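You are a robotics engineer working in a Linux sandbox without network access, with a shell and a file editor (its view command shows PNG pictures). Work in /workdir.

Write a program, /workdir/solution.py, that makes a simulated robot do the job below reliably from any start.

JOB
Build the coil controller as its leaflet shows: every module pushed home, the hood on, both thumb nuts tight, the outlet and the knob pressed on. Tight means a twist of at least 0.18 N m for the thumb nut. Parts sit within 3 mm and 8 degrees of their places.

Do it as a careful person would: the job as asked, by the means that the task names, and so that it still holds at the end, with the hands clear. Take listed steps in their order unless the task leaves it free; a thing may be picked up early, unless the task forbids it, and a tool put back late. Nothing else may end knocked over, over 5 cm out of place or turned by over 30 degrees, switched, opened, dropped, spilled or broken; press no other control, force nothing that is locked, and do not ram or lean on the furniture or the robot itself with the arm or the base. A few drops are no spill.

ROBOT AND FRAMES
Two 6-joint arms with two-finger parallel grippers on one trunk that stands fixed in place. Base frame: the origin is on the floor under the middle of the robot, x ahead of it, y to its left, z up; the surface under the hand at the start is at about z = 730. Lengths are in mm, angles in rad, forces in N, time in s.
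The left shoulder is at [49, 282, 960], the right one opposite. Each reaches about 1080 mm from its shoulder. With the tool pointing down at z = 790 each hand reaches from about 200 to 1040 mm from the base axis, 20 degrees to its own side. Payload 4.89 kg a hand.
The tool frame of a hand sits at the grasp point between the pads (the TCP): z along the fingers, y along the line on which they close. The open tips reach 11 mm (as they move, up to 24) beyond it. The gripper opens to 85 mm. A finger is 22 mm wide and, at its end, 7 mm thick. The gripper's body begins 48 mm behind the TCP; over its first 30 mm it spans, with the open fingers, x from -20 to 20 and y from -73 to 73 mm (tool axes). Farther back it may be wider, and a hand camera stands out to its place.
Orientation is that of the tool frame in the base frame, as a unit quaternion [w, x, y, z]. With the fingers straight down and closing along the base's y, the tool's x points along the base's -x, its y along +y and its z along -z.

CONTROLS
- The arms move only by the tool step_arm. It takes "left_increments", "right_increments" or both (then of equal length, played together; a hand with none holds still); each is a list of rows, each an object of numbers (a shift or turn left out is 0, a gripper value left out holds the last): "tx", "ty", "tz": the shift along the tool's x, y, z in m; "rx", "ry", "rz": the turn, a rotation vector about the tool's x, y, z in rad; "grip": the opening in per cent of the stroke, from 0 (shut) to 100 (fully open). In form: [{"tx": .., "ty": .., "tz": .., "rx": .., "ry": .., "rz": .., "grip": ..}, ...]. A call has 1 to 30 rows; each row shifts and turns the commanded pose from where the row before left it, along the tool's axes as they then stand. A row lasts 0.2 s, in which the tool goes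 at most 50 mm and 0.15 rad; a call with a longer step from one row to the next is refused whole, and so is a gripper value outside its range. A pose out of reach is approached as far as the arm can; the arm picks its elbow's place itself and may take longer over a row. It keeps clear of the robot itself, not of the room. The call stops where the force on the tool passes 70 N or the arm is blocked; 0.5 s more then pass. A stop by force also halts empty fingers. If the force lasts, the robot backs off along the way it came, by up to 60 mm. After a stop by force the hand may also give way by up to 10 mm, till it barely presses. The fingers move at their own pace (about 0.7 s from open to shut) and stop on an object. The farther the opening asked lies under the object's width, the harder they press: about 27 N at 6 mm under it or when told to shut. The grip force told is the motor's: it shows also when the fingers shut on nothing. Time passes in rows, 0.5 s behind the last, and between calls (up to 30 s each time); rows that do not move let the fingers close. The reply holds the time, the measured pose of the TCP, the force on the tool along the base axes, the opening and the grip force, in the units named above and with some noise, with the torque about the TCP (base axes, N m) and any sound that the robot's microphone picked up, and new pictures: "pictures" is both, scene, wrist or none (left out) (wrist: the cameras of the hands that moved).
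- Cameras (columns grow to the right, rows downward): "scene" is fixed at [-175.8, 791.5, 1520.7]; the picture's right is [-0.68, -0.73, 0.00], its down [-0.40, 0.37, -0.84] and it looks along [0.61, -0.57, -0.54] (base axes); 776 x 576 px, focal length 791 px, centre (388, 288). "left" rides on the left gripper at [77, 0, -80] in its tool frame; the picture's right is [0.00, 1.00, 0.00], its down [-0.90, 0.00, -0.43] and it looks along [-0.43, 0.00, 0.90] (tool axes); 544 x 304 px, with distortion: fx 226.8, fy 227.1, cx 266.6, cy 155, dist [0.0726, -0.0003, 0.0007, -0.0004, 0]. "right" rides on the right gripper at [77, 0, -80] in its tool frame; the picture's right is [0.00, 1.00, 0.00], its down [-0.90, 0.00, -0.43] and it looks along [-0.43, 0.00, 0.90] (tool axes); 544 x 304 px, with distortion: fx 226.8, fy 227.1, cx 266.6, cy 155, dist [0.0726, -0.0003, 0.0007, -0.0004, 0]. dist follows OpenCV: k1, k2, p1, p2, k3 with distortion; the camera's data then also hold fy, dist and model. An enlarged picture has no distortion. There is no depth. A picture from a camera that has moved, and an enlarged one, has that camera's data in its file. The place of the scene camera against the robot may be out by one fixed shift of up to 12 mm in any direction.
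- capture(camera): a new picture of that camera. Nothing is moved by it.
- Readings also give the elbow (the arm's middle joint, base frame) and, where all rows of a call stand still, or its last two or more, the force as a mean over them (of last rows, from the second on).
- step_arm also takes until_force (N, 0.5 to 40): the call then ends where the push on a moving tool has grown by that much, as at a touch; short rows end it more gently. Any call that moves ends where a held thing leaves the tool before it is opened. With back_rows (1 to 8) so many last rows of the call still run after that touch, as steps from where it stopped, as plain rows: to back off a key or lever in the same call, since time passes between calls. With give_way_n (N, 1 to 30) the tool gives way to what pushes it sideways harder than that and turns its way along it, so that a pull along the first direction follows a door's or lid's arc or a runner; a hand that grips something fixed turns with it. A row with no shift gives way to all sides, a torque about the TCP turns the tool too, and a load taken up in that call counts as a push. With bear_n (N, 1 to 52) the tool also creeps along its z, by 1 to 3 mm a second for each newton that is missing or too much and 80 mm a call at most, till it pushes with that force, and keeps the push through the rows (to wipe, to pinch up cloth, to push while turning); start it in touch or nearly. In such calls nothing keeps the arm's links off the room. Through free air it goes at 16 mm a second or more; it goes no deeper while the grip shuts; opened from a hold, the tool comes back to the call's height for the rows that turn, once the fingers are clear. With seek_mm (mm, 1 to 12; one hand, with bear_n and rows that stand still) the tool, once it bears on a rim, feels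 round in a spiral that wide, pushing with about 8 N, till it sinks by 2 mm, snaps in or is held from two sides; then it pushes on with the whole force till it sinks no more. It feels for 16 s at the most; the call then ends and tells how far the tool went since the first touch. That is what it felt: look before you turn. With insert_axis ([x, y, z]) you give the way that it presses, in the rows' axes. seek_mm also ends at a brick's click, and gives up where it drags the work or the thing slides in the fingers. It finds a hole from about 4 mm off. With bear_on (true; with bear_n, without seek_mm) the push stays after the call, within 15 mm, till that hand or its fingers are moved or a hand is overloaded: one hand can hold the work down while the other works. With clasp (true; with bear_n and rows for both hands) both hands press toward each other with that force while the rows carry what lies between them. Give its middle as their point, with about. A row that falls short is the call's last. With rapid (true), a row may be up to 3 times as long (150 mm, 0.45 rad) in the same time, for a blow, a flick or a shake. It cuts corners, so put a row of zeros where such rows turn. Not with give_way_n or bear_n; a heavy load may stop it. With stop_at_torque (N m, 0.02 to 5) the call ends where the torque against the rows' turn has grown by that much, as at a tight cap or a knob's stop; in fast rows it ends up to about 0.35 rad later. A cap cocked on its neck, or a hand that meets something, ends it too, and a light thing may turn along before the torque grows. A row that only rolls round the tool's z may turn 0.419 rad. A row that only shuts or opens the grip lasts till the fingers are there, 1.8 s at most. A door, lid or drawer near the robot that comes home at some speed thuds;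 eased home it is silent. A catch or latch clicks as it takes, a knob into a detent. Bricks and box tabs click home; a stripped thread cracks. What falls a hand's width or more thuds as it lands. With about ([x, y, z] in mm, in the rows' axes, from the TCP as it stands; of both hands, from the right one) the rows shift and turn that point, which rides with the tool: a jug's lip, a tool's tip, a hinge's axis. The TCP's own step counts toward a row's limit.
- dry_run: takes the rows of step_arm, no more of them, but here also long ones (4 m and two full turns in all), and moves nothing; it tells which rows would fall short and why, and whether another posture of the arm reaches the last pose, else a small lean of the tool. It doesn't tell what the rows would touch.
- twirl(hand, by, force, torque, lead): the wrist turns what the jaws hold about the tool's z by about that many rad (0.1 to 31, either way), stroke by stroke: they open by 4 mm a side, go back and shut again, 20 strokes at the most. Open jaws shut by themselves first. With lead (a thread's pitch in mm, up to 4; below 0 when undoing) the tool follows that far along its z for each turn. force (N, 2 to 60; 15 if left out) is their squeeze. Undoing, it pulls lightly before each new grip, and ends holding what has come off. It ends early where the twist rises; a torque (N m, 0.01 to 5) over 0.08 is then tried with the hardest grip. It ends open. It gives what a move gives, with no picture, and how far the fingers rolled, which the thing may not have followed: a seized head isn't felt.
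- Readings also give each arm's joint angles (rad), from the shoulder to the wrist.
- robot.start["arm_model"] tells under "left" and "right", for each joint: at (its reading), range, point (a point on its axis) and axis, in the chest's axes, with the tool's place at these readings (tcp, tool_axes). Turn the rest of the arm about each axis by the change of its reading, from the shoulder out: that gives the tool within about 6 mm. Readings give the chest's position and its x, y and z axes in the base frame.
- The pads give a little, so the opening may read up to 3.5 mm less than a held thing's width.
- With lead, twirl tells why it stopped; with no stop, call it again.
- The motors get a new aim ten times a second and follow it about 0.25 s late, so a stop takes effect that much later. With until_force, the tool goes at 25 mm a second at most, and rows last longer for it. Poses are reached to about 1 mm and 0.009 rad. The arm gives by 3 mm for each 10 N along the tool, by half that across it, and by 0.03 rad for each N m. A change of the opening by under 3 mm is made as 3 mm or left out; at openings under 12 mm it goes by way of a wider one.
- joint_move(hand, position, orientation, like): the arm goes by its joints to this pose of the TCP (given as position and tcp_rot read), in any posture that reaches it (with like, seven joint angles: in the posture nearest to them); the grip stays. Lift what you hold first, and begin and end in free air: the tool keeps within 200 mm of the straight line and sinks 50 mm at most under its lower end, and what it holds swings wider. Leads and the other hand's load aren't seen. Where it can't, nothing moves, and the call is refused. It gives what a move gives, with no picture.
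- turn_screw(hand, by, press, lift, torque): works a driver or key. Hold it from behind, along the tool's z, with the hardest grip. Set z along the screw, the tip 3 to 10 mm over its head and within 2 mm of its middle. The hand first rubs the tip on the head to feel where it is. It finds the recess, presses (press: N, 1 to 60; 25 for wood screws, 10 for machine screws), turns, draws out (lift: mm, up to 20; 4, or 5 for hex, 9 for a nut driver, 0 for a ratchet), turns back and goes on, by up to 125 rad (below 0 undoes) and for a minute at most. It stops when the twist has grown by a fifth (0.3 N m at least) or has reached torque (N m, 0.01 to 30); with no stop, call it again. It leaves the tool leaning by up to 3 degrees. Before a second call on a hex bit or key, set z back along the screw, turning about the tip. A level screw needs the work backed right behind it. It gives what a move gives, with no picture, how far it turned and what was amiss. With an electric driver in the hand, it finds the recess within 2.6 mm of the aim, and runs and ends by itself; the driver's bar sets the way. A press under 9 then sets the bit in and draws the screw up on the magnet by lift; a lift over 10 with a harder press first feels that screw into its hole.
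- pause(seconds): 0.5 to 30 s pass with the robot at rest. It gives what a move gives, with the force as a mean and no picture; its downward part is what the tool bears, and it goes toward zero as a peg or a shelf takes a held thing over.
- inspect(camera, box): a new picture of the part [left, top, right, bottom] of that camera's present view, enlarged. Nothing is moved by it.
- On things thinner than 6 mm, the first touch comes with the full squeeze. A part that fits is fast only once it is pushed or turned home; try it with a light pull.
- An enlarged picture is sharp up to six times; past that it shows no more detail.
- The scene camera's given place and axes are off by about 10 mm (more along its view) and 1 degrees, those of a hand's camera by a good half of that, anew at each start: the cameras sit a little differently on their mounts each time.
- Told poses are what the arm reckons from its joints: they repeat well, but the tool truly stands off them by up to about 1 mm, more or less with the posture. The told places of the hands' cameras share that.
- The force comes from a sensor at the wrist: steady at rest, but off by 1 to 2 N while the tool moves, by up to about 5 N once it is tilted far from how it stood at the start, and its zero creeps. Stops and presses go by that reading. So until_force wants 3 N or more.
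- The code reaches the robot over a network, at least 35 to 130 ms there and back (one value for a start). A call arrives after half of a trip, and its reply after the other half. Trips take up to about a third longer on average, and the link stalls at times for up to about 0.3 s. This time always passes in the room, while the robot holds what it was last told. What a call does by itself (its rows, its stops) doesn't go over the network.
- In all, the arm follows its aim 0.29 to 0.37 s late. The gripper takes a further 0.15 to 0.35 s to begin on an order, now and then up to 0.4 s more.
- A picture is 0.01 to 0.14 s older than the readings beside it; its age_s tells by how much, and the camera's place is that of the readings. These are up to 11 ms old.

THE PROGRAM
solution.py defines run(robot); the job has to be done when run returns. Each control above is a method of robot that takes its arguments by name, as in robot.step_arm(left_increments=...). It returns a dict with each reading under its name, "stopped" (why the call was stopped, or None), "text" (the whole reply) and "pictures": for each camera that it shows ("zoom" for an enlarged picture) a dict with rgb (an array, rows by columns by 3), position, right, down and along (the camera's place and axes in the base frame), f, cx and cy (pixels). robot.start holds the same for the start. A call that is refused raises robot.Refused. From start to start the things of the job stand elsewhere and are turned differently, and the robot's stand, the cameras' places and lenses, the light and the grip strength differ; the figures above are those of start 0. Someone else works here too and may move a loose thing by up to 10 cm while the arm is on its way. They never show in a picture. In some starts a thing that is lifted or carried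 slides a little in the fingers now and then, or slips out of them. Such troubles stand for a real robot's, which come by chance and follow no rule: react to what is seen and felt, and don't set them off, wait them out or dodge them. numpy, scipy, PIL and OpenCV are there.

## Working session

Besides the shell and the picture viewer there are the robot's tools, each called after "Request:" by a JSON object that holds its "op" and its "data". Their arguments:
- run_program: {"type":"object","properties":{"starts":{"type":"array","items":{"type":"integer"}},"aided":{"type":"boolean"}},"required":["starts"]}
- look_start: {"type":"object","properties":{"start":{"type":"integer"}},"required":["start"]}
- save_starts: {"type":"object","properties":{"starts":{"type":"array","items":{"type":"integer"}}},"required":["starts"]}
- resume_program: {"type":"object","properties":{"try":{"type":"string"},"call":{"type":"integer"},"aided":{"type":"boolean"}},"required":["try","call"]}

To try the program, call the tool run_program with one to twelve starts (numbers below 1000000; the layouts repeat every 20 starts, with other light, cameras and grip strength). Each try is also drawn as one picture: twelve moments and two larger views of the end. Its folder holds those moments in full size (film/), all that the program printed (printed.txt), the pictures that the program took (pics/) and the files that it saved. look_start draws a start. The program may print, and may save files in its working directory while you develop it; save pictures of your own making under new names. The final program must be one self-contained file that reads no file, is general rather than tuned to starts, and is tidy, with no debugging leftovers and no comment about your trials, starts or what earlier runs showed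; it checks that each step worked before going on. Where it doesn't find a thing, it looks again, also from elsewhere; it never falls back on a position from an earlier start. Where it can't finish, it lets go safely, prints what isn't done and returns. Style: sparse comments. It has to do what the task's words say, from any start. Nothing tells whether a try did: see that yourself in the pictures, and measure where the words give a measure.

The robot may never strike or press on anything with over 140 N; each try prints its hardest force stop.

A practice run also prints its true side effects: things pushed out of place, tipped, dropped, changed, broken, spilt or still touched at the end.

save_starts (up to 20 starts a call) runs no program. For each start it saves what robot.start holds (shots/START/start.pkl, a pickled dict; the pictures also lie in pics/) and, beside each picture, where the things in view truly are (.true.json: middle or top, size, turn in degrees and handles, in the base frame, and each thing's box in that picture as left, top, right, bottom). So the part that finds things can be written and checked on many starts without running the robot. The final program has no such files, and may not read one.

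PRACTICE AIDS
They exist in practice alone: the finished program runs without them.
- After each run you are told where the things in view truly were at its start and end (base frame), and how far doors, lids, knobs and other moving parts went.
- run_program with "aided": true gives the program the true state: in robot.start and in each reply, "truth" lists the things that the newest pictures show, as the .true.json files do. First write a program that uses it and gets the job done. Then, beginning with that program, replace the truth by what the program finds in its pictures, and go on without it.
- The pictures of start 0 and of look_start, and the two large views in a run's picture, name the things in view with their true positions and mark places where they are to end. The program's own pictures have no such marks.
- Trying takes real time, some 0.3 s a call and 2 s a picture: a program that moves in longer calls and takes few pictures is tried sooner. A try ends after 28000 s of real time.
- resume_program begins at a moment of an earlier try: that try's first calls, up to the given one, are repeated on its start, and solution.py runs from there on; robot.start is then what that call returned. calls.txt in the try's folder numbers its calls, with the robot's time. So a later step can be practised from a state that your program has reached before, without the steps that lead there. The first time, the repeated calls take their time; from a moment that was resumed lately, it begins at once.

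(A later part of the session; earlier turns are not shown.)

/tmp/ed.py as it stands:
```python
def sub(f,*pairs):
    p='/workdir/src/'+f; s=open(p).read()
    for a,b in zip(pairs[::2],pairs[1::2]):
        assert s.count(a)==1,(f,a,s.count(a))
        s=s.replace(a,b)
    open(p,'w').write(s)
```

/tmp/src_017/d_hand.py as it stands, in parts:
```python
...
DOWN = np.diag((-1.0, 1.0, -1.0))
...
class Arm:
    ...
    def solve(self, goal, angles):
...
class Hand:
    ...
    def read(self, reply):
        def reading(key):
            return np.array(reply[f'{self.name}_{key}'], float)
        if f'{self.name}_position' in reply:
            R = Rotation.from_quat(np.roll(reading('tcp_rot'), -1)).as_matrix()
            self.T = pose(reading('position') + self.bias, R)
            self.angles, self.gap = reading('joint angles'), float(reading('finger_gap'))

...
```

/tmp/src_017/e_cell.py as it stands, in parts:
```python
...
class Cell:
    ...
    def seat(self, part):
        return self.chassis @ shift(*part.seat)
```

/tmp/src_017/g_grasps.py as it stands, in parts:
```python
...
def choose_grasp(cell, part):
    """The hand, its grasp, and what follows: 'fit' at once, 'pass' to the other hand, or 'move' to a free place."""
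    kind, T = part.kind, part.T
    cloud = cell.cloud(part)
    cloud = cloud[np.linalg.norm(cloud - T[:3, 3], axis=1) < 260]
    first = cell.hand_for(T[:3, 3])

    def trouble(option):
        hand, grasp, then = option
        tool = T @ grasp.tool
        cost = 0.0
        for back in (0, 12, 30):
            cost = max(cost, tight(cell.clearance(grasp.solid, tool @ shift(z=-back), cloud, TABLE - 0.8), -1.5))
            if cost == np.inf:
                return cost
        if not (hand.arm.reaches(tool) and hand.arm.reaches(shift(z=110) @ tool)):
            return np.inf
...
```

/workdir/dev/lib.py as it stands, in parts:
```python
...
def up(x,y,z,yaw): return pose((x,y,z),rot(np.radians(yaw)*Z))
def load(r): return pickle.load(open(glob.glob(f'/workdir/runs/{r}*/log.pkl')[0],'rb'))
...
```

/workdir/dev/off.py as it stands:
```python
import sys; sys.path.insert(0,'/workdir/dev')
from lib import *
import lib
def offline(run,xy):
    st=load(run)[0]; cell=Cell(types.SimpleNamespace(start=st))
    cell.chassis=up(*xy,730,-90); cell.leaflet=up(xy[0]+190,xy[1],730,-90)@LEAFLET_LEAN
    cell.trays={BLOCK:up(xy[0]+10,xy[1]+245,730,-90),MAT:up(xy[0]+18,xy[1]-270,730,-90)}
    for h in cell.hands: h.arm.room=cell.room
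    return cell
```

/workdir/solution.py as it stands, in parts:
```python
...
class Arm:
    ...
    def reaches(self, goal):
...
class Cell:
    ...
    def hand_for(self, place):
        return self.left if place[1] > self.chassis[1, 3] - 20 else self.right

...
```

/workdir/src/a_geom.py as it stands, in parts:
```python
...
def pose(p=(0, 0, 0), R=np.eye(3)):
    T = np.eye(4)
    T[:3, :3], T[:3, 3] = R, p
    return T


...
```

```bash
cd /workdir && cat > /tmp/f3.py <<'EOF'
import json,glob
exec(open('/tmp/fake.py').read().split('for xy in')[0])
for s in range(20):
    fs=glob.glob(f'/workdir/shots/{s}/pics/*scene*.true.json') or glob.glob(f'/workdir/shots/{s}/*scene*.true.json')
    d=json.load(open(fs[0]))['things']
    ch=[t for t in d if 'chassis' in t['name']]
    if not ch: print(s,[t['name'] for t in d]); continue
    c=ch[0]['centre']; cell=offline('016_start46',c[:2]); cell.chassis=up(*c[:2],730,ch[0]['yaw'])
    out=''
    for h in cell.hands:
        for p in cell.parts:
            g=pose(cell.seat(p)[:3,3]+(p.kind.height+p.lead+24)*Z,DOWN)
            q=h.arm.solve(g,h.arm.rest.copy())
            out+=('%.2f '%q[2]) if q is not None else '---- '
        out+='| '
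    print(s,c,ch[0]['yaw'],out)
EOF
timeout 500 python3 /tmp/f3.py
```

```text
0 [608.0, 30.0, 770.0] -90.0 1.41 1.49 1.59 1.57 1.63 1.71 1.79 1.52 1.70 1.40 1.78 1.59 | 1.49 1.40 1.28 1.69 1.63 1.53 1.43 1.39 1.24 1.60 1.44 1.66 | 
1 [608.0, 30.0, 770.0] -90.0 1.41 1.49 1.59 1.57 1.63 1.71 1.79 1.52 1.70 1.40 1.78 1.59 | 1.49 1.40 1.28 1.69 1.63 1.53 1.43 1.39 1.24 1.60 1.44 1.66 | 
2 [658.0, 80.0, 770.0] -90.0 1.36 1.43 1.52 1.54 1.59 1.66 1.73 1.47 1.63 1.36 1.73 1.56 | 1.21 1.11 0.95 1.44 1.37 1.26 1.14 1.10 0.90 1.35 1.15 1.41 | 
3 [658.0, 80.0, 770.0] -90.0 1.36 1.43 1.52 1.54 1.59 1.66 1.73 1.47 1.63 1.36 1.73 1.56 | 1.21 1.11 0.95 1.44 1.37 1.26 1.14 1.10 0.90 1.35 1.15 1.41 | 
4 [658.0, 80.0, 770.0] -90.0 1.36 1.43 1.52 1.54 1.59 1.66 1.73 1.47 1.63 1.36 1.73 1.56 | 1.21 1.11 0.95 1.44 1.37 1.26 1.14 1.10 0.90 1.35 1.15 1.41 | 
5 [708.0, 30.0, 770.0] -90.0 1.06 1.16 1.26 1.28 1.34 1.42 1.50 1.20 1.39 1.06 1.50 1.30 | 1.15 1.05 0.90 1.40 1.33 1.23 1.12 1.06 0.87 1.29 1.14 1.37 | 
6 [658.0, 30.0, 770.0] -90.0 1.25 1.34 1.44 1.43 1.49 1.57 1.65 1.37 1.56 1.24 1.65 1.45 | 1.33 1.24 1.11 1.55 1.49 1.39 1.28 1.24 1.07 1.45 1.30 1.52 | 
7 [608.0, 30.0, 770.0] -90.0 1.41 1.49 1.59 1.57 1.63 1.71 1.79 1.52 1.70 1.40 1.78 1.59 | 1.49 1.40 1.28 1.69 1.63 1.53 1.43 1.39 1.24 1.60 1.44 1.66 | 
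8 [658.0, 130.0, 770.0] -90.0 1.46 1.52 1.59 1.64 1.68 1.74 1.80 1.55 1.69 1.46 1.79 1.65 | 1.07 0.95 0.75 1.32 1.24 1.11 0.96 0.94 0.67 1.23 0.98 1.29 | 
9 [658.0, 80.0, 770.0] -90.0 1.36 1.43 1.52 1.54 1.59 1.66 1.73 1.47 1.63 1.36 1.73 1.56 | 1.21 1.11 0.95 1.44 1.37 1.26 1.14 1.10 0.90 1.35 1.15 1.41 | 
10 [608.0, 130.0, 770.0] -90.0 1.61 1.67 1.74 1.78 1.82 1.88 1.94 1.69 1.84 1.61 1.93 1.79 | 1.25 1.13 0.96 1.46 1.39 1.26 1.13 1.12 0.89 1.38 1.14 1.43 | 
11 [608.0, 30.0, 770.0] -90.0 1.41 1.49 1.59 1.57 1.63 1.71 1.79 1.52 1.70 1.40 1.78 1.59 | 1.49 1.40 1.28 1.69 1.63 1.53 1.43 1.39 1.24 1.60 1.44 1.66 | 
12 [608.0, 30.0, 770.0] -90.0 1.41 1.49 1.59 1.57 1.63 1.71 1.79 1.52 1.70 1.40 1.78 1.59 | 1.49 1.40 1.28 1.69 1.63 1.53 1.43 1.39 1.24 1.60 1.44 1.66 | 
13 [658.0, 80.0, 770.0] -90.0 1.36 1.43 1.52 1.54 1.59 1.66 1.73 1.47 1.63 1.36 1.73 1.56 | 1.21 1.11 0.95 1.44 1.37 1.26 1.14 1.10 0.90 1.35 1.15 1.41 | 
14 [608.0, -70.0, 770.0] -90.0 1.15 1.26 1.39 1.32 1.39 1.49 1.59 1.29 1.52 1.11 1.58 1.34 | 1.67 1.60 1.51 1.86 1.82 1.74 1.66 1.59 1.49 1.76 1.67 1.84 | 
15 [658.0, -20.0, 770.0] -90.0 1.12 1.22 1.34 1.31 1.38 1.47 1.56 1.26 1.47 1.10 1.55 1.33 | 1.43 1.35 1.24 1.64 1.59 1.51 1.41 1.35 1.22 1.54 1.42 1.62 | 
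16 [658.0, 80.0, 770.0] -90.0 1.36 1.43 1.52 1.54 1.59 1.66 1.73 1.47 1.63 1.36 1.73 1.56 | 1.21 1.11 0.95 1.44 1.37 1.26 1.14 1.10 0.90 1.35 1.15 1.41 | 
17 [658.0, 80.0, 770.0] -90.0 1.36 1.43 1.52 1.54 1.59 1.66 1.73 1.47 1.63 1.36 1.73 1.56 | 1.21 1.11 0.95 1.44 1.37 1.26 1.14 1.10 0.90 1.35 1.15 1.41 | 
18 [608.0, 30.0, 770.0] -90.0 1.41 1.49 1.59 1.57 1.63 1.71 1.79 1.52 1.70 1.40 1.78 1.59 | 1.49 1.40 1.28 1.69 1.63 1.53 1.43 1.39 1.24 1.60 1.44 1.66 | 
19 [608.0, 30.0, 770.0] -90.0 1.41 1.49 1.59 1.57 1.63 1.71 1.79 1.52 1.70 1.40 1.78 1.59 | 1.49 1.40 1.28 1.69 1.63 1.53 1.43 1.39 1.24 1.60 1.44 1.66 | 
```

```bash
cd /workdir && cat > /tmp/e2.py <<'EOF'
exec(open('/tmp/ed.py').read())
sub('g_grasps.py', """    first = cell.hand_for(T[:3, 3])
""", """    first = cell.hand_for(T[:3, 3])
    if not first.arm.reaches(pose(cell.seat(part)[:3, 3] + 70 * Z, DOWN)):
        first = first.other
""")
EOF
python3 /tmp/e2.py && cat > /tmp/f4.py <<'EOF'
exec(open('/tmp/fake.py').read().split('for xy in')[0])
for xy in [(x,y) for x in (608,658,708) for y in (-70,-20,30,80,130)]:
    cell=offline('016_start46',xy)
    print(xy,[''.join('R' if h.arm.reaches(pose(cell.seat(p)[:3,3]+70*Z,DOWN)) else '-' for p in cell.parts) for h in cell.hands])
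EOF
timeout 300 python3 /tmp/f4.py; python3 dev/lint.py; python3 build.py clean; cp solution.py /tmp/solution_final1.py; python3 -c "import solution; print('ok')"
```

```text
(608, -70) ['RRRRRRRRRRRR', 'RRRRRRRRRRRR']
(608, -20) ['RRRRRRRRRRRR', 'RRRRRRRRRRRR']
(608, 30) ['RRRRRRRRRRRR', 'RRRRRRRRRRRR']
(608, 80) ['RRRRRRRRRRRR', 'RRRRRRRRRRRR']
(608, 130) ['RRRRRRRRRRRR', 'RRRRRRRRRRRR']
(658, -70) ['RRRRRRRRRRRR', 'RRRRRRRRRRRR']
(658, -20) ['RRRRRRRRRRRR', 'RRRRRRRRRRRR']
(658, 30) ['RRRRRRRRRRRR', 'RRRRRRRRRRRR']
(658, 80) ['RRRRRRRRRRRR', 'RRRRRRRRRRRR']
(658, 130) ['RRRRRRRRRRRR', 'RRRRRRRRRRRR']
(708, -70) ['RRRRRRRRRRRR', 'RRRRRRRRRRRR']
(708, -20) ['RRRRRRRRRRRR', 'RRRRRRRRRRRR']
(708, 30) ['RRRRRRRRRRRR', 'RRRRRRRRRRRR']
(708, 80) ['RRRRRRRRRRRR', 'RRRRRRRRRRRR']
(708, 130) ['RRRRRRRRRRRR', 'RRRRRRRR-RRR']
unused def run
undefined set()
1829 lines
ok
```

Request:
{"op": "run_program", "data": {"starts": [64,66,67,68,69,70,71,72,73,74,75,76], "aided": false}}

```text
start 64: the program ran to its end; ended at 1347 s after 576 calls; force stops 0; side effects: none; picture: runs/018_start64/film.png
truly, at the start (base frame, mm): controller hood middle [726.0, -270.0, 778.0], turned -5.0 degrees; power module middle [608.0, 375.0, 757.0], turned -90.0 degrees; heat sink middle [543.0, 230.0, 743.0], turned -88.0 degrees; relay middle [728.0, 305.0, 756.0], turned -90.0 degrees; capacitor middle [668.0, 385.0, 756.0], turned -90.0 degrees; control card middle [787.0, 261.0, 736.0], turned -89.0 degrees; probe module middle [727.0, 211.0, 737.0], turned 70.0 degrees; plug-in fuse middle [672.0, 435.0, 737.0], turned 10.0 degrees; thumb nut middle [589.0, -128.0, 743.0], turned 89.0 degrees; thumb nut middle [588.0, -174.0, 743.0], turned 89.0 degrees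; coil outlet middle [587.0, -222.0, 745.0], turned -91.0 degrees; heat knob middle [586.0, -270.0, 744.0], turned -91.0 degrees; module block middle [668.0, 325.0, 738.0], turned -90.0 degrees; hood mat middle [672.0, -202.0, 734.0], turned -91.0 degrees; controller chassis middle [658.0, 80.0, 770.0], turned -90.0 degrees; controller leaflet middle [912.0, 64.0, 863.0], turned -91.0 degrees
truly, at the end (base frame, mm): controller hood middle [658.0, 80.0, 779.0], turned -90.0 degrees; power module middle [691.0, 122.0, 763.0], turned -90.0 degrees; heat sink middle [691.0, 72.0, 764.0], turned -90.0 degrees; relay middle [691.0, 33.0, 763.0], turned -90.0 degrees; capacitor middle [628.0, 134.0, 763.0], turned -90.0 degrees; control card middle [628.0, 93.0, 764.0], turned -90.0 degrees; probe module middle [628.0, 52.0, 760.0], turned -91.0 degrees; plug-in fuse middle [628.0, 24.0, 758.0], turned 140.0 degrees; thumb nut middle [664.0, 157.0, 808.0], turned 57.0 degrees; thumb nut middle [664.0, 3.0, 808.0], turned 56.0 degrees; coil outlet middle [621.0, 131.0, 801.0], turned -91.0 degrees; heat knob middle [618.0, 35.0, 809.0], turned -91.0 degrees; module block middle [668.0, 325.0, 738.0], turned -90.0 degrees; hood mat middle [672.0, -202.0, 734.0], turned -91.0 degrees; controller chassis middle [658.0, 80.0, 770.0], turned -90.0 degrees; controller leaflet middle [912.0, 64.0, 863.0], turned -91.0 degrees
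Trying again: the left hand missed the fuse.
The coil controller is built.

start 66: the program ran to its end; ended at 1362 s after 573 calls; force stops 0; side effects: none; picture: runs/018_start66/film.png
truly, at the start (base frame, mm): controller hood middle [765.0, -328.0, 777.0], turned -159.0 degrees; power module middle [608.0, 325.0, 757.0], turned -90.0 degrees; heat sink middle [668.0, 267.0, 757.0], turned -90.0 degrees; relay middle [564.0, 169.0, 742.0], turned -105.0 degrees; capacitor middle [668.0, 335.0, 756.0], turned -90.0 degrees; control card middle [728.0, 325.0, 758.0], turned -90.0 degrees; probe module middle [608.0, 225.0, 754.0], turned -90.0 degrees; plug-in fuse middle [568.0, 347.0, 737.0], turned 98.0 degrees; thumb nut middle [592.0, -185.0, 743.0], turned 90.0 degrees; thumb nut middle [600.0, -118.0, 739.0], turned 14.0 degrees; coil outlet middle [591.0, -279.0, 745.0], turned -90.0 degrees; heat knob middle [591.0, -327.0, 744.0], turned -90.0 degrees; module block middle [668.0, 275.0, 738.0], turned -90.0 degrees; controller chassis middle [658.0, 30.0, 770.0], turned -90.0 degrees; hood mat middle [676.0, -257.0, 734.0], turned -90.0 degrees; controller leaflet middle [920.0, 78.0, 863.0], turned -89.0 degrees
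truly, at the end (base frame, mm): controller hood middle [657.0, 31.0, 779.0], turned -90.0 degrees; power module middle [691.0, 72.0, 763.0], turned -90.0 degrees; heat sink middle [690.0, 22.0, 764.0], turned -90.0 degrees; relay middle [690.0, -17.0, 762.0], turned -90.0 degrees; capacitor middle [628.0, 85.0, 763.0], turned -90.0 degrees; control card middle [628.0, 42.0, 764.0], turned -91.0 degrees; probe module middle [627.0, 1.0, 760.0], turned -90.0 degrees; plug-in fuse middle [627.0, -26.0, 758.0], turned 42.0 degrees; thumb nut middle [663.0, -47.0, 808.0], turned 61.0 degrees; thumb nut middle [664.0, 107.0, 808.0], turned -7.0 degrees; coil outlet middle [619.0, 81.0, 801.0], turned -90.0 degrees; heat knob middle [617.0, -15.0, 809.0], turned -90.0 degrees; module block middle [668.0, 275.0, 738.0], turned -90.0 degrees; controller chassis middle [658.0, 30.0, 770.0], turned -90.0 degrees; hood mat middle [676.0, -257.0, 734.0], turned -90.0 degrees; controller leaflet middle [920.0, 78.0, 863.0], turned -89.0 degrees
Trying again: the relay slipped out of the left hand.
The coil controller is built.

start 67: the program ran to its end; ended at 1657 s after 671 calls; force stops 0; side effects: none; picture: runs/018_start67/film.png
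truly, at the start (base frame, mm): controller hood middle [675.0, -208.0, 779.0], turned -95.0 degrees; power module middle [558.0, 325.0, 757.0], turned -90.0 degrees; heat sink middle [618.0, 267.0, 757.0], turned -90.0 degrees; relay middle [731.0, 316.0, 742.0], turned -2.0 degrees; capacitor middle [700.0, 160.0, 740.0], turned 151.0 degrees; control card middle [678.0, 325.0, 758.0], turned -90.0 degrees; probe module middle [471.0, 230.0, 737.0], turned 9.0 degrees; plug-in fuse middle [721.0, 212.0, 737.0], turned -54.0 degrees; thumb nut middle [533.0, -153.0, 743.0], turned 90.0 degrees; thumb nut middle [533.0, -199.0, 743.0], turned 90.0 degrees; coil outlet middle [561.0, -111.0, 741.0], turned 6.0 degrees; heat knob middle [533.0, -295.0, 744.0], turned -90.0 degrees; module block middle [618.0, 275.0, 738.0], turned -90.0 degrees; hood mat middle [618.0, -225.0, 734.0], turned -90.0 degrees; controller chassis middle [608.0, 30.0, 770.0], turned -90.0 degrees; controller leaflet middle [870.0, 131.0, 863.0], turned -91.0 degrees
truly, at the end (base frame, mm): controller hood middle [607.0, 31.0, 779.0], turned -90.0 degrees; power module middle [640.0, 72.0, 763.0], turned -90.0 degrees; heat sink middle [640.0, 23.0, 764.0], turned -90.0 degrees; relay middle [640.0, -16.0, 762.0], turned -90.0 degrees; capacitor middle [577.0, 85.0, 763.0], turned 90.0 degrees; control card middle [577.0, 42.0, 764.0], turned -90.0 degrees; probe module middle [577.0, 2.0, 760.0], turned -91.0 degrees; plug-in fuse middle [577.0, -25.0, 758.0], turned 176.0 degrees; thumb nut middle [613.0, 108.0, 808.0], turned 61.0 degrees; thumb nut middle [613.0, -46.0, 808.0], turned 74.0 degrees; coil outlet middle [569.0, 81.0, 801.0], turned -9.0 degrees; heat knob middle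 [567.0, -15.0, 809.0], turned -90.0 degrees; module block middle [615.0, 275.0, 738.0], turned -91.0 degrees; hood mat middle [618.0, -225.0, 734.0], turned -90.0 degrees; controller chassis middle [607.0, 31.0, 770.0], turned -90.0 degrees; controller leaflet middle [870.0, 131.0, 863.0], turned -91.0 degrees
Trying again: the control card is no longer where it was.
The coil controller is built.

start 68: the program ran to its end; ended at 1390 s after 587 calls; force stops 0; side effects: none; picture: runs/018_start68/film.png
truly, at the start (base frame, mm): controller hood middle [736.0, -235.0, 776.0], turned 25.0 degrees; power module middle [608.0, 425.0, 757.0], turned -90.0 degrees; heat sink middle [764.0, 260.0, 743.0], turned 87.0 degrees; relay middle [728.0, 355.0, 756.0], turned -90.0 degrees; capacitor middle [782.0, 412.0, 740.0], turned 63.0 degrees; control card middle [728.0, 425.0, 758.0], turned -90.0 degrees; probe module middle [608.0, 325.0, 754.0], turned -90.0 degrees; plug-in fuse middle [562.0, 296.0, 737.0], turned -73.0 degrees; thumb nut middle [547.0, -36.0, 739.0], turned 152.0 degrees; thumb nut middle [590.0, -106.0, 743.0], turned 90.0 degrees; coil outlet middle [590.0, -154.0, 745.0], turned -90.0 degrees; heat knob middle [589.0, -202.0, 744.0], turned -90.0 degrees; hood mat middle [675.0, -132.0, 734.0], turned -90.0 degrees; module block middle [668.0, 375.0, 738.0], turned -90.0 degrees; controller chassis middle [658.0, 130.0, 770.0], turned -90.0 degrees; controller leaflet middle [917.0, 218.0, 863.0], turned -90.0 degrees
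truly, at the end (base frame, mm): controller hood middle [657.0, 132.0, 779.0], turned -90.0 degrees; power module middle [690.0, 173.0, 763.0], turned -90.0 degrees; heat sink middle [690.0, 124.0, 764.0], turned 91.0 degrees; relay middle [690.0, 84.0, 762.0], turned -90.0 degrees; capacitor middle [627.0, 186.0, 763.0], turned 90.0 degrees; control card middle [627.0, 144.0, 764.0], turned -89.0 degrees; probe module middle [627.0, 102.0, 761.0], turned -90.0 degrees; plug-in fuse middle [627.0, 76.0, 758.0], turned 12.0 degrees; thumb nut middle [663.0, 209.0, 808.0], turned 134.0 degrees; thumb nut middle [663.0, 55.0, 808.0], turned 57.0 degrees; coil outlet middle [619.0, 182.0, 801.0], turned -90.0 degrees; heat knob middle [617.0, 86.0, 809.0], turned -90.0 degrees; hood mat middle [675.0, -132.0, 734.0], turned -90.0 degrees; module block middle [668.0, 375.0, 738.0], turned -90.0 degrees; controller chassis middle [657.0, 132.0, 770.0], turned -90.0 degrees; controller leaflet middle [917.0, 218.0, 863.0], turned -90.0 degrees
The coil controller is built.

start 69: the program ran to its end; ended at 1305 s after 543 calls; force stops 0; side effects: none; picture: runs/018_start69/film.png
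truly, at the start (base frame, mm): controller hood middle [784.0, -268.0, 777.0], turned 160.0 degrees; power module middle [608.0, 375.0, 757.0], turned -90.0 degrees; heat sink middle [668.0, 317.0, 757.0], turned -90.0 degrees; relay middle [780.0, 291.0, 742.0], turned 107.0 degrees; capacitor middle [844.0, 376.0, 740.0], turned -132.0 degrees; control card middle [674.0, 426.0, 744.0], turned -180.0 degrees; probe module middle [509.0, 200.0, 737.0], turned -2.0 degrees; plug-in fuse middle [668.0, 257.0, 752.0], turned -90.0 degrees; thumb nut middle [591.0, -133.0, 743.0], turned 91.0 degrees; thumb nut middle [592.0, -179.0, 743.0], turned 91.0 degrees; coil outlet middle [593.0, -227.0, 745.0], turned -89.0 degrees; heat knob middle [594.0, -275.0, 744.0], turned -89.0 degrees; module block middle [668.0, 325.0, 738.0], turned -90.0 degrees; controller chassis middle [658.0, 80.0, 770.0], turned -90.0 degrees; hood mat middle [678.0, -203.0, 734.0], turned -89.0 degrees; controller leaflet middle [927.0, 76.0, 863.0], turned -89.0 degrees
truly, at the end (base frame, mm): controller hood middle [658.0, 80.0, 779.0], turned -90.0 degrees; power module middle [690.0, 122.0, 763.0], turned -90.0 degrees; heat sink middle [691.0, 72.0, 764.0], turned -90.0 degrees; relay middle [691.0, 34.0, 762.0], turned -90.0 degrees; capacitor middle [627.0, 134.0, 762.0], turned 90.0 degrees; control card middle [628.0, 93.0, 764.0], turned -90.0 degrees; plug-in fuse middle [628.0, 24.0, 759.0], turned -90.0 degrees; thumb nut middle [664.0, 3.0, 808.0], turned 62.0 degrees; thumb nut middle [663.0, 157.0, 808.0], turned 61.0 degrees; coil outlet middle [620.0, 130.0, 801.0], turned -80.0 degrees; heat knob middle [618.0, 34.0, 809.0], turned -87.0 degrees; module block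 middle [668.0, 325.0, 738.0], turned -90.0 degrees; controller chassis middle [658.0, 80.0, 770.0], turned -90.0 degrees; hood mat middle [678.0, -203.0, 734.0], turned -89.0 degrees; controller leaflet middle [927.0, 76.0, 863.0], turned -89.0 degrees; teal t-shirt middle [701.0, -482.0, 774.0], its own corners (two of the hem, then the upper outer ends) [[693.0, -388.0, 733.0], [720.0, -492.0, 732.0], [572.0, -401.0, 742.0], [760.0, -413.0, 731.0]], the middle of its top edge [669.0, -592.0, 734.0], 12% lying open
The coil controller is built.

start 70: the program ran to its end; ended at 1316 s after 566 calls; force stops 0; side effects: none; picture: runs/018_start70/film.png
truly, at the start (base frame, mm): controller hood middle [669.0, -125.0, 779.0], turned -90.0 degrees; power module middle [558.0, 425.0, 757.0], turned -90.0 degrees; heat sink middle [585.0, 246.0, 743.0], turned 175.0 degrees; relay middle [678.0, 355.0, 756.0], turned -90.0 degrees; capacitor middle [760.0, 425.0, 740.0], turned 7.0 degrees; control card middle [678.0, 425.0, 758.0], turned -90.0 degrees; probe module middle [721.0, 256.0, 737.0], turned 53.0 degrees; plug-in fuse middle [515.0, 326.0, 737.0], turned -132.0 degrees; thumb nut middle [544.0, -53.0, 743.0], turned 90.0 degrees; thumb nut middle [544.0, -99.0, 743.0], turned 90.0 degrees; coil outlet middle [544.0, -147.0, 745.0], turned -90.0 degrees; heat knob middle [544.0, -195.0, 744.0], turned -90.0 degrees; module block middle [618.0, 375.0, 738.0], turned -90.0 degrees; hood mat middle [629.0, -125.0, 734.0], turned -90.0 degrees; controller chassis middle [608.0, 130.0, 770.0], turned -90.0 degrees; controller leaflet middle [869.0, 153.0, 863.0], turned -89.0 degrees
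truly, at the end (base frame, mm): controller hood middle [607.0, 131.0, 779.0], turned -89.0 degrees; power module middle [639.0, 173.0, 763.0], turned -90.0 degrees; heat sink middle [639.0, 123.0, 764.0], turned 91.0 degrees; relay middle [640.0, 84.0, 763.0], turned -90.0 degrees; capacitor middle [576.0, 185.0, 763.0], turned -90.0 degrees; control card middle [576.0, 142.0, 764.0], turned -89.0 degrees; probe module middle [576.0, 101.0, 761.0], turned -89.0 degrees; plug-in fuse middle [577.0, 74.0, 758.0], turned 151.0 degrees; thumb nut middle [612.0, 208.0, 808.0], turned 85.0 degrees; thumb nut middle [613.0, 54.0, 808.0], turned 60.0 degrees; coil outlet middle [568.0, 180.0, 801.0], turned -89.0 degrees; heat knob middle [567.0, 84.0, 809.0], turned -89.0 degrees; module block middle [622.0, 375.0, 738.0], turned -89.0 degrees; hood mat middle [629.0, -125.0, 734.0], turned -90.0 degrees; controller chassis middle [606.0, 131.0, 770.0], turned -90.0 degrees; controller leaflet middle [869.0, 153.0, 863.0], turned -89.0 degrees
The coil controller is built.

start 71: the program ran to its end; ended at 1515 s after 629 calls; force stops 0; side effects: none; picture: runs/018_start71/film.png
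truly, at the start (base frame, mm): controller hood middle [663.0, -248.0, 779.0], turned -89.0 degrees; power module middle [558.0, 325.0, 757.0], turned -90.0 degrees; heat sink middle [618.0, 267.0, 757.0], turned -90.0 degrees; relay middle [759.0, 295.0, 742.0], turned -20.0 degrees; capacitor middle [726.0, 182.0, 740.0], turned -5.0 degrees; control card middle [678.0, 325.0, 758.0], turned -90.0 degrees; probe module middle [558.0, 225.0, 754.0], turned -90.0 degrees; plug-in fuse middle [514.0, 221.0, 737.0], turned -159.0 degrees; thumb nut middle [536.0, -180.0, 743.0], turned 91.0 degrees; thumb nut middle [537.0, -226.0, 743.0], turned 91.0 degrees; coil outlet middle [539.0, -274.0, 745.0], turned -89.0 degrees; heat knob middle [540.0, -322.0, 744.0], turned -89.0 degrees; hood mat middle [623.0, -249.0, 734.0], turned -89.0 degrees; module block middle [618.0, 275.0, 738.0], turned -90.0 degrees; controller leaflet middle [870.0, 15.0, 863.0], turned -90.0 degrees; teal t-shirt middle [651.0, -532.0, 774.0], its own corners (two of the hem, then the upper outer ends) [[643.0, -438.0, 733.0], [670.0, -542.0, 732.0], [522.0, -451.0, 742.0], [710.0, -463.0, 731.0]], the middle of its top edge [619.0, -642.0, 734.0], 12% lying open
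truly, at the end (base frame, mm): controller hood middle [607.0, 31.0, 779.0], turned -90.0 degrees; power module middle [640.0, 72.0, 763.0], turned -90.0 degrees; heat sink middle [640.0, 23.0, 764.0], turned -90.0 degrees; relay middle [640.0, -16.0, 762.0], turned -90.0 degrees; capacitor middle [577.0, 84.0, 763.0], turned -90.0 degrees; control card middle [577.0, 42.0, 764.0], turned -89.0 degrees; probe module middle [577.0, 1.0, 761.0], turned -90.0 degrees; thumb nut middle [613.0, 107.0, 808.0], turned 172.0 degrees; thumb nut middle [614.0, -47.0, 808.0], turned 62.0 degrees; coil outlet middle [569.0, 81.0, 801.0], turned -77.0 degrees; heat knob middle [567.0, -15.0, 809.0], turned -88.0 degrees; hood mat middle [624.0, -249.0, 734.0], turned -89.0 degrees; module block middle [618.0, 275.0, 738.0], turned -90.0 degrees; controller leaflet middle [870.0, 15.0, 863.0], turned -90.0 degrees; controller chassis middle [607.0, 30.0, 770.0], turned -90.0 degrees; teal t-shirt middle [651.0, -532.0, 774.0], its own corners (two of the hem, then the upper outer ends) [[643.0, -438.0, 733.0], [670.0, -542.0, 732.0], [522.0, -451.0, 742.0], [710.0, -463.0, 731.0]], the middle of its top edge [619.0, -642.0, 734.0], 12% lying open
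Trying again: the thumb nut slipped out of the right hand.
The coil controller is built.

start 72: the program ran to its end; ended at 1563 s after 653 calls; force stops 0; side effects: none; picture: runs/018_start72/film.png
truly, at the start (base frame, mm): controller hood middle [738.0, -279.0, 779.0], turned 174.0 degrees; power module middle [558.0, 325.0, 757.0], turned -90.0 degrees; heat sink middle [527.0, 159.0, 743.0], turned 170.0 degrees; relay middle [678.0, 255.0, 756.0], turned -90.0 degrees; capacitor middle [772.0, 355.0, 740.0], turned -160.0 degrees; control card middle [678.0, 325.0, 758.0], turned -90.0 degrees; probe module middle [516.0, 263.0, 737.0], turned -176.0 degrees; plug-in fuse middle [603.0, 386.0, 737.0], turned 81.0 degrees; thumb nut middle [535.0, -166.0, 743.0], turned 91.0 degrees; thumb nut middle [666.0, -122.0, 739.0], turned 140.0 degrees; coil outlet middle [537.0, -260.0, 745.0], turned -89.0 degrees; heat knob middle [537.0, -308.0, 744.0], turned -89.0 degrees; module block middle [618.0, 275.0, 738.0], turned -90.0 degrees; hood mat middle [621.0, -236.0, 734.0], turned -89.0 degrees; controller chassis middle [608.0, 30.0, 770.0], turned -90.0 degrees; controller leaflet middle [880.0, 82.0, 863.0], turned -92.0 degrees
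truly, at the end (base frame, mm): controller hood middle [609.0, 29.0, 779.0], turned -90.0 degrees; power module middle [642.0, 71.0, 763.0], turned -90.0 degrees; heat sink middle [642.0, 21.0, 764.0], turned 90.0 degrees; relay middle [642.0, -18.0, 763.0], turned -90.0 degrees; capacitor middle [579.0, 83.0, 763.0], turned 90.0 degrees; control card middle [579.0, 41.0, 764.0], turned -90.0 degrees; probe module middle [579.0, 0.0, 760.0], turned -92.0 degrees; plug-in fuse middle [579.0, -27.0, 758.0], turned 114.0 degrees; thumb nut middle [615.0, -48.0, 808.0], turned 88.0 degrees; thumb nut middle [615.0, 106.0, 808.0], turned 114.0 degrees; coil outlet middle [572.0, 79.0, 801.0], turned -89.0 degrees; heat knob middle [569.0, -17.0, 809.0], turned -89.0 degrees; module block middle [618.0, 275.0, 738.0], turned -90.0 degrees; hood mat middle [621.0, -236.0, 734.0], turned -89.0 degrees; controller chassis middle [609.0, 29.0, 770.0], turned -90.0 degrees; controller leaflet middle [880.0, 82.0, 863.0], turned -92.0 degrees
Trying again: the fuse slipped out of the left hand.
Trying again: the capacitor is no longer where it was.
Trying again: the hood slipped out of the right hand.
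The coil controller is built.

start 73: the program ran to its end; ended at 1372 s after 562 calls; force stops 0; side effects: none; picture: runs/018_start73/film.png
truly, at the start (base frame, mm): controller hood middle [709.0, -241.0, 779.0], turned -2.0 degrees; power module middle [608.0, 375.0, 757.0], turned -90.0 degrees; heat sink middle [668.0, 317.0, 757.0], turned -90.0 degrees; relay middle [761.0, 210.0, 742.0], turned -94.0 degrees; capacitor middle [668.0, 385.0, 756.0], turned -90.0 degrees; control card middle [728.0, 375.0, 758.0], turned -90.0 degrees; probe module middle [526.0, 257.0, 737.0], turned 8.0 degrees; plug-in fuse middle [668.0, 435.0, 737.0], turned 59.0 degrees; thumb nut middle [592.0, -117.0, 743.0], turned 89.0 degrees; thumb nut middle [591.0, -163.0, 743.0], turned 89.0 degrees; coil outlet middle [591.0, -211.0, 745.0], turned -91.0 degrees; heat knob middle [590.0, -259.0, 744.0], turned -91.0 degrees; hood mat middle [676.0, -190.0, 734.0], turned -91.0 degrees; module block middle [668.0, 325.0, 738.0], turned -90.0 degrees; controller chassis middle [658.0, 80.0, 770.0], turned -90.0 degrees; controller leaflet middle [910.0, 73.0, 863.0], turned -90.0 degrees
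truly, at the end (base frame, mm): controller hood middle [659.0, 81.0, 779.0], turned -90.0 degrees; power module middle [691.0, 123.0, 763.0], turned -90.0 degrees; heat sink middle [691.0, 72.0, 764.0], turned -89.0 degrees; relay middle [692.0, 34.0, 763.0], turned -90.0 degrees; capacitor middle [628.0, 134.0, 762.0], turned -90.0 degrees; control card middle [628.0, 92.0, 764.0], turned -90.0 degrees; probe module middle [629.0, 51.0, 760.0], turned -91.0 degrees; plug-in fuse middle [629.0, 24.0, 758.0], turned -7.0 degrees; thumb nut middle [664.0, 157.0, 808.0], turned 58.0 degrees; thumb nut middle [665.0, 3.0, 808.0], turned 59.0 degrees; coil outlet middle [621.0, 130.0, 801.0], turned -90.0 degrees; heat knob middle [619.0, 34.0, 809.0], turned -90.0 degrees; hood mat middle [676.0, -190.0, 734.0], turned -91.0 degrees; module block middle [668.0, 324.0, 738.0], turned -90.0 degrees; controller chassis middle [658.0, 80.0, 770.0], turned -90.0 degrees; controller leaflet middle [910.0, 73.0, 863.0], turned -90.0 degrees
Trying again: the fingers met something at the fuse.
The coil controller is built.

start 74: the program ran to its end; ended at 1372 s after 567 calls; force stops 0; side effects: none; picture: runs/018_start74/film.png
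truly, at the start (base frame, mm): controller hood middle [696.0, -289.0, 778.0], turned 89.0 degrees; power module middle [558.0, 225.0, 757.0], turned -90.0 degrees; heat sink middle [618.0, 167.0, 757.0], turned -90.0 degrees; relay middle [654.0, 333.0, 742.0], turned -176.0 degrees; capacitor middle [618.0, 235.0, 756.0], turned -90.0 degrees; control card middle [717.0, 120.0, 744.0], turned 125.0 degrees; probe module middle [512.0, 195.0, 737.0], turned -42.0 degrees; plug-in fuse middle [505.0, 21.0, 738.0], turned -114.0 degrees; thumb nut middle [535.0, -250.0, 743.0], turned 90.0 degrees; thumb nut middle [534.0, -296.0, 743.0], turned 90.0 degrees; coil outlet middle [534.0, -344.0, 745.0], turned -90.0 degrees; heat knob middle [533.0, -392.0, 744.0], turned -90.0 degrees; hood mat middle [619.0, -322.0, 734.0], turned -90.0 degrees; module block middle [618.0, 175.0, 738.0], turned -90.0 degrees; controller chassis middle [608.0, -70.0, 770.0], turned -90.0 degrees; controller leaflet middle [873.0, -40.0, 863.0], turned -90.0 degrees
truly, at the end (base frame, mm): controller hood middle [609.0, -70.0, 779.0], turned -90.0 degrees; power module middle [642.0, -28.0, 763.0], turned -90.0 degrees; heat sink middle [641.0, -78.0, 764.0], turned -90.0 degrees; relay middle [641.0, -117.0, 762.0], turned -90.0 degrees; capacitor middle [579.0, -15.0, 763.0], turned -90.0 degrees; control card middle [579.0, -58.0, 764.0], turned 90.0 degrees; probe module middle [578.0, -98.0, 761.0], turned -87.0 degrees; plug-in fuse middle [578.0, -126.0, 758.0], turned -65.0 degrees; thumb nut middle [615.0, 7.0, 808.0], turned 49.0 degrees; thumb nut middle [614.0, -147.0, 808.0], turned 62.0 degrees; coil outlet middle [571.0, -20.0, 801.0], turned -91.0 degrees;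 heat knob middle [569.0, -116.0, 809.0], turned -90.0 degrees; hood mat middle [619.0, -322.0, 734.0], turned -90.0 degrees; module block middle [618.0, 175.0, 738.0], turned -90.0 degrees; controller chassis middle [608.0, -70.0, 770.0], turned -90.0 degrees; controller leaflet middle [873.0, -40.0, 863.0], turned -90.0 degrees
Trying again: the heat sink slipped out of the left hand.
The coil controller is built.

start 75: the program ran to its end; ended at 1364 s after 568 calls; force stops 0; side effects: none; picture: runs/018_start75/film.png
truly, at the start (base frame, mm): controller hood middle [730.0, -361.0, 776.0], turned 20.0 degrees; power module middle [608.0, 275.0, 757.0], turned -90.0 degrees; heat sink middle [668.0, 217.0, 757.0], turned -90.0 degrees; relay middle [728.0, 205.0, 756.0], turned -90.0 degrees; capacitor middle [668.0, 285.0, 756.0], turned -90.0 degrees; control card middle [728.0, 275.0, 758.0], turned -90.0 degrees; probe module middle [447.0, 173.0, 737.0], turned 158.0 degrees; plug-in fuse middle [731.0, 117.0, 737.0], turned -145.0 degrees; thumb nut middle [597.0, -188.0, 743.0], turned 85.0 degrees; thumb nut middle [592.0, -234.0, 743.0], turned 85.0 degrees; coil outlet middle [588.0, -282.0, 745.0], turned -95.0 degrees; heat knob middle [583.0, -329.0, 744.0], turned -95.0 degrees; module block middle [668.0, 225.0, 738.0], turned -90.0 degrees; hood mat middle [675.0, -268.0, 734.0], turned -95.0 degrees; teal t-shirt middle [701.0, -581.0, 774.0], its own corners (two of the hem, then the upper outer ends) [[693.0, -488.0, 733.0], [720.0, -592.0, 732.0], [572.0, -501.0, 742.0], [761.0, -513.0, 731.0]], the middle of its top edge [669.0, -692.0, 734.0], 12% lying open; controller chassis middle [658.0, -20.0, 770.0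], turned -90.0 degrees
truly, at the end (base frame, mm): controller hood middle [659.0, -19.0, 779.0], turned -90.0 degrees; power module middle [691.0, 22.0, 763.0], turned -90.0 degrees; heat sink middle [691.0, -27.0, 764.0], turned -90.0 degrees; relay middle [691.0, -67.0, 763.0], turned -90.0 degrees; capacitor middle [628.0, 34.0, 762.0], turned -90.0 degrees; control card middle [628.0, -8.0, 764.0], turned -90.0 degrees; probe module middle [628.0, -49.0, 760.0], turned -91.0 degrees; plug-in fuse middle [628.0, -76.0, 758.0], turned 2.0 degrees; thumb nut middle [664.0, 58.0, 808.0], turned 55.0 degrees; thumb nut middle [664.0, -96.0, 808.0], turned 73.0 degrees; coil outlet middle [621.0, 31.0, 801.0], turned -96.0 degrees; heat knob middle [619.0, -65.0, 809.0], turned -92.0 degrees; module block middle [666.0, 231.0, 738.0], turned -89.0 degrees; hood mat middle [675.0, -268.0, 734.0], turned -95.0 degrees; teal t-shirt middle [701.0, -581.0, 774.0], its own corners (two of the hem, then the upper outer ends) [[693.0, -488.0, 733.0], [720.0, -592.0, 732.0], [572.0, -501.0, 742.0], [761.0, -513.0, 731.0]], the middle of its top edge [669.0, -692.0, 734.0], 12% lying open; controller chassis middle [658.0, -19.0, 770.0], turned -90.0 degrees
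Trying again: the heat sink slipped out of the left hand.
Trying again: the control card is no longer where it was.
Trying again: the capacitor is no longer where it was.
The coil controller is built.

start 76: the program ran to its end; ended at 1233 s after 525 calls; force stops 0; side effects: none; picture: runs/018_start76/film.png
truly, at the start (base frame, mm): controller hood middle [713.0, -257.0, 779.0], turned 100.0 degrees; power module middle [751.0, 231.0, 757.0], turned 14.0 degrees; heat sink middle [785.0, 99.0, 743.0], turned 20.0 degrees; relay middle [728.0, 305.0, 756.0], turned -90.0 degrees; capacitor middle [514.0, 331.0, 740.0], turned 63.0 degrees; control card middle [728.0, 375.0, 758.0], turned -90.0 degrees; probe module middle [552.0, 214.0, 737.0], turned 88.0 degrees; plug-in fuse middle [668.0, 257.0, 752.0], turned -90.0 degrees; thumb nut middle [601.0, -95.0, 743.0], turned 87.0 degrees; thumb nut middle [599.0, -141.0, 743.0], turned 87.0 degrees; coil outlet middle [597.0, -189.0, 745.0], turned -93.0 degrees; heat knob middle [595.0, -237.0, 744.0], turned -93.0 degrees; hood mat middle [683.0, -171.0, 734.0], turned -93.0 degrees; module block middle [668.0, 325.0, 738.0], turned -90.0 degrees; teal t-shirt middle [701.0, -482.0, 774.0], its own corners (two of the hem, then the upper outer ends) [[693.0, -388.0, 733.0], [720.0, -492.0, 732.0], [572.0, -401.0, 742.0], [760.0, -413.0, 731.0]], the middle of its top edge [669.0, -592.0, 734.0], 12% lying open; controller chassis middle [658.0, 80.0, 770.0], turned -90.0 degrees
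truly, at the end (base frame, mm): controller hood middle [658.0, 81.0, 779.0], turned -90.0 degrees; power module middle [690.0, 123.0, 763.0], turned -90.0 degrees; heat sink middle [690.0, 73.0, 764.0], turned 91.0 degrees; relay middle [690.0, 34.0, 762.0], turned -90.0 degrees; capacitor middle [627.0, 135.0, 763.0], turned 90.0 degrees; control card middle [627.0, 93.0, 764.0], turned -90.0 degrees; probe module middle [627.0, 52.0, 760.0], turned -91.0 degrees; plug-in fuse middle [627.0, 25.0, 758.0], turned -90.0 degrees; thumb nut middle [663.0, 158.0, 808.0], turned 84.0 degrees; thumb nut middle [663.0, 4.0, 808.0], turned 36.0 degrees; coil outlet middle [620.0, 131.0, 801.0], turned -94.0 degrees; heat knob middle [617.0, 35.0, 809.0], turned -92.0 degrees; hood mat middle [683.0, -171.0, 734.0], turned -93.0 degrees; module block middle [668.0, 325.0, 738.0], turned -90.0 degrees; teal t-shirt middle [701.0, -482.0, 774.0], its own corners (two of the hem, then the upper outer ends) [[693.0, -388.0, 733.0], [720.0, -492.0, 732.0], [572.0, -401.0, 742.0], [760.0, -413.0, 731.0]], the middle of its top edge [669.0, -592.0, 734.0], 12% lying open; controller chassis middle [657.0, 81.0, 770.0], turned -90.0 degrees
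The coil controller is built.
```

View /workdir/runs/018_start69/film.png

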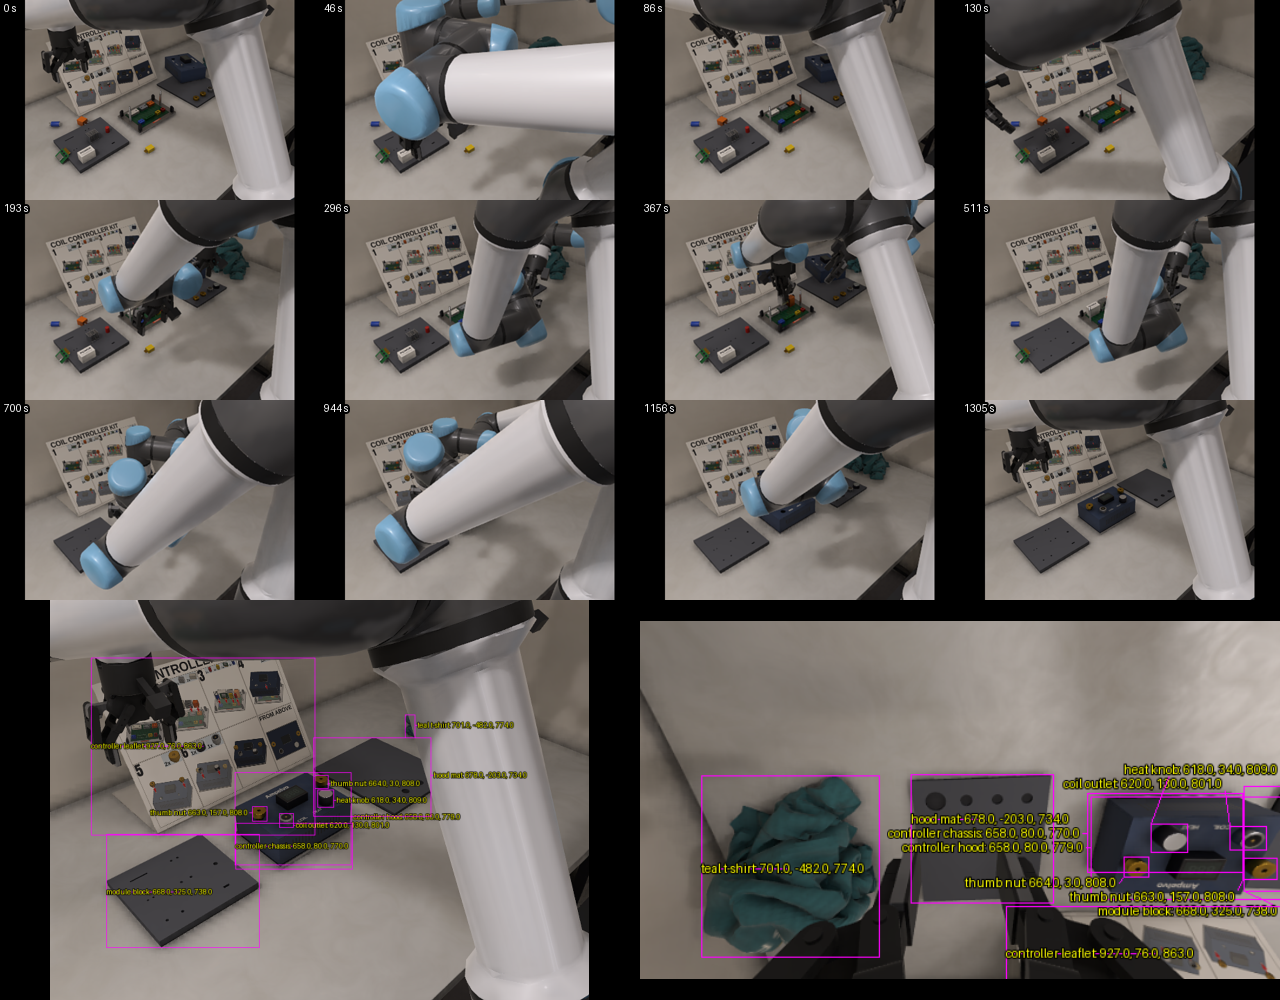

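```bash
cd /workdir; for s in 69 71 72; do echo == $s; ls runs/018_start$s | tr '\n' ' '; echo; ls runs/018_start$s/pics | wc -l; ls runs/018_start$s/pics | tail -4; head -c 600 runs/018_start$s/calls.txt; done; cmp solution.py /tmp/solution_final1.py && echo same
```

```text
== 69
calls.txt film film.png pics printed.txt solution.py 
294
590_zoom.json
590_zoom.png
592_zoom.json
592_zoom.png
1 3.8 s step_arm
2 3.8 s inspect
3 7.6 s step_arm
4 7.7 s inspect
5 14.7 s step_arm
6 14.7 s inspect
7 18.5 s step_arm
8 18.6 s inspect
9 22.4 s step_arm
10 22.4 s inspect
11 26.2 s step_arm
12 26.3 s inspect
13 31.4 s step_arm
14 34.2 s step_arm
15 34.2 s inspect
16 38.0 s step_arm
17 38.1 s inspect
18 41.9 s step_arm
19 42.0 s inspect
20 45.8 s step_arm
21 45.8 s inspect
22 53.5 s step_arm
23 54.4 s step_arm
24 58.2 s step_arm
25 58.2 s inspect
26 62.0 s step_arm
27 62.1 s inspect
28 64.8 s step_arm
29 64.9 s inspect
30 67.8 s step_arm
31 67.9 s inspect
32 69.9 s step_arm
33 70.0 s inspect
3== 71
calls.txt film film.png pics printed.txt solution.py 
324
679_zoom.json
679_zoom.png
681_zoom.json
681_zoom.png
1 3.8 s step_arm
2 3.8 s inspect
3 7.6 s step_arm
4 7.7 s inspect
5 14.4 s step_arm
6 14.5 s inspect
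7 18.3 s step_arm
8 22.0 s step_arm
9 22.1 s inspect
10 25.9 s step_arm
11 26.0 s inspect
12 29.7 s step_arm
13 29.8 s inspect
14 35.0 s step_arm
15 38.8 s step_arm
16 38.9 s inspect
17 42.7 s step_arm
18 42.8 s inspect
19 46.5 s step_arm
20 46.6 s inspect
21 50.4 s step_arm
22 50.5 s inspect
23 57.8 s step_arm
24 61.5 s step_arm
25 61.6 s inspect
26 65.4 s step_arm
27 65.5 s inspect
28 68.3 s step_arm
29 68.4 s inspect
30 71.3 s step_arm
31 71.3 s inspect
32 73.4 s step_arm
33 73.6 s inspect
3== 72
calls.txt film film.png pics printed.txt solution.py 
346
704_zoom.json
704_zoom.png
706_zoom.json
706_zoom.png
1 3.8 s step_arm
2 3.9 s inspect
3 7.7 s step_arm
4 7.8 s inspect
5 14.6 s step_arm
6 14.7 s inspect
7 18.5 s step_arm
8 22.3 s step_arm
9 22.4 s inspect
10 26.2 s step_arm
11 26.3 s inspect
12 30.1 s step_arm
13 30.2 s inspect
14 35.5 s step_arm
15 39.2 s step_arm
16 39.3 s inspect
17 43.1 s step_arm
18 43.2 s inspect
19 47.0 s step_arm
20 47.0 s inspect
21 50.9 s step_arm
22 50.9 s inspect
23 58.1 s step_arm
24 61.9 s step_arm
25 62.0 s inspect
26 65.8 s step_arm
27 65.9 s inspect
28 68.7 s step_arm
29 68.8 s inspect
30 71.6 s step_arm
31 71.7 s inspect
32 73.8 s step_arm
33 73.8 s inspect
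3same
```

```bash
cd /workdir && python3 - <<'EOF'
import glob,cv2,numpy as np
rows=[]
for s in (69,71):
    fs=sorted(glob.glob(f'runs/018_start{s}/pics/*_zoom.png'))
    sel=fs[-52:-22]
    ims=[]
    for f in sel:
        im=cv2.resize(cv2.imread(f),(256,143)); im=(255*(im/255.)**0.7).astype(np.uint8)
        cv2.putText(im,f'{s}:'+f.split('/')[-1][:3],(3,14),0,.5,(0,255,255),1); ims.append(im)
    rows+= [np.hstack(ims[k:k+6]) for k in range(0,30,6)]
cv2.imwrite('/tmp/a.png',np.vstack(rows))
EOF
```

```text
(no output)
```

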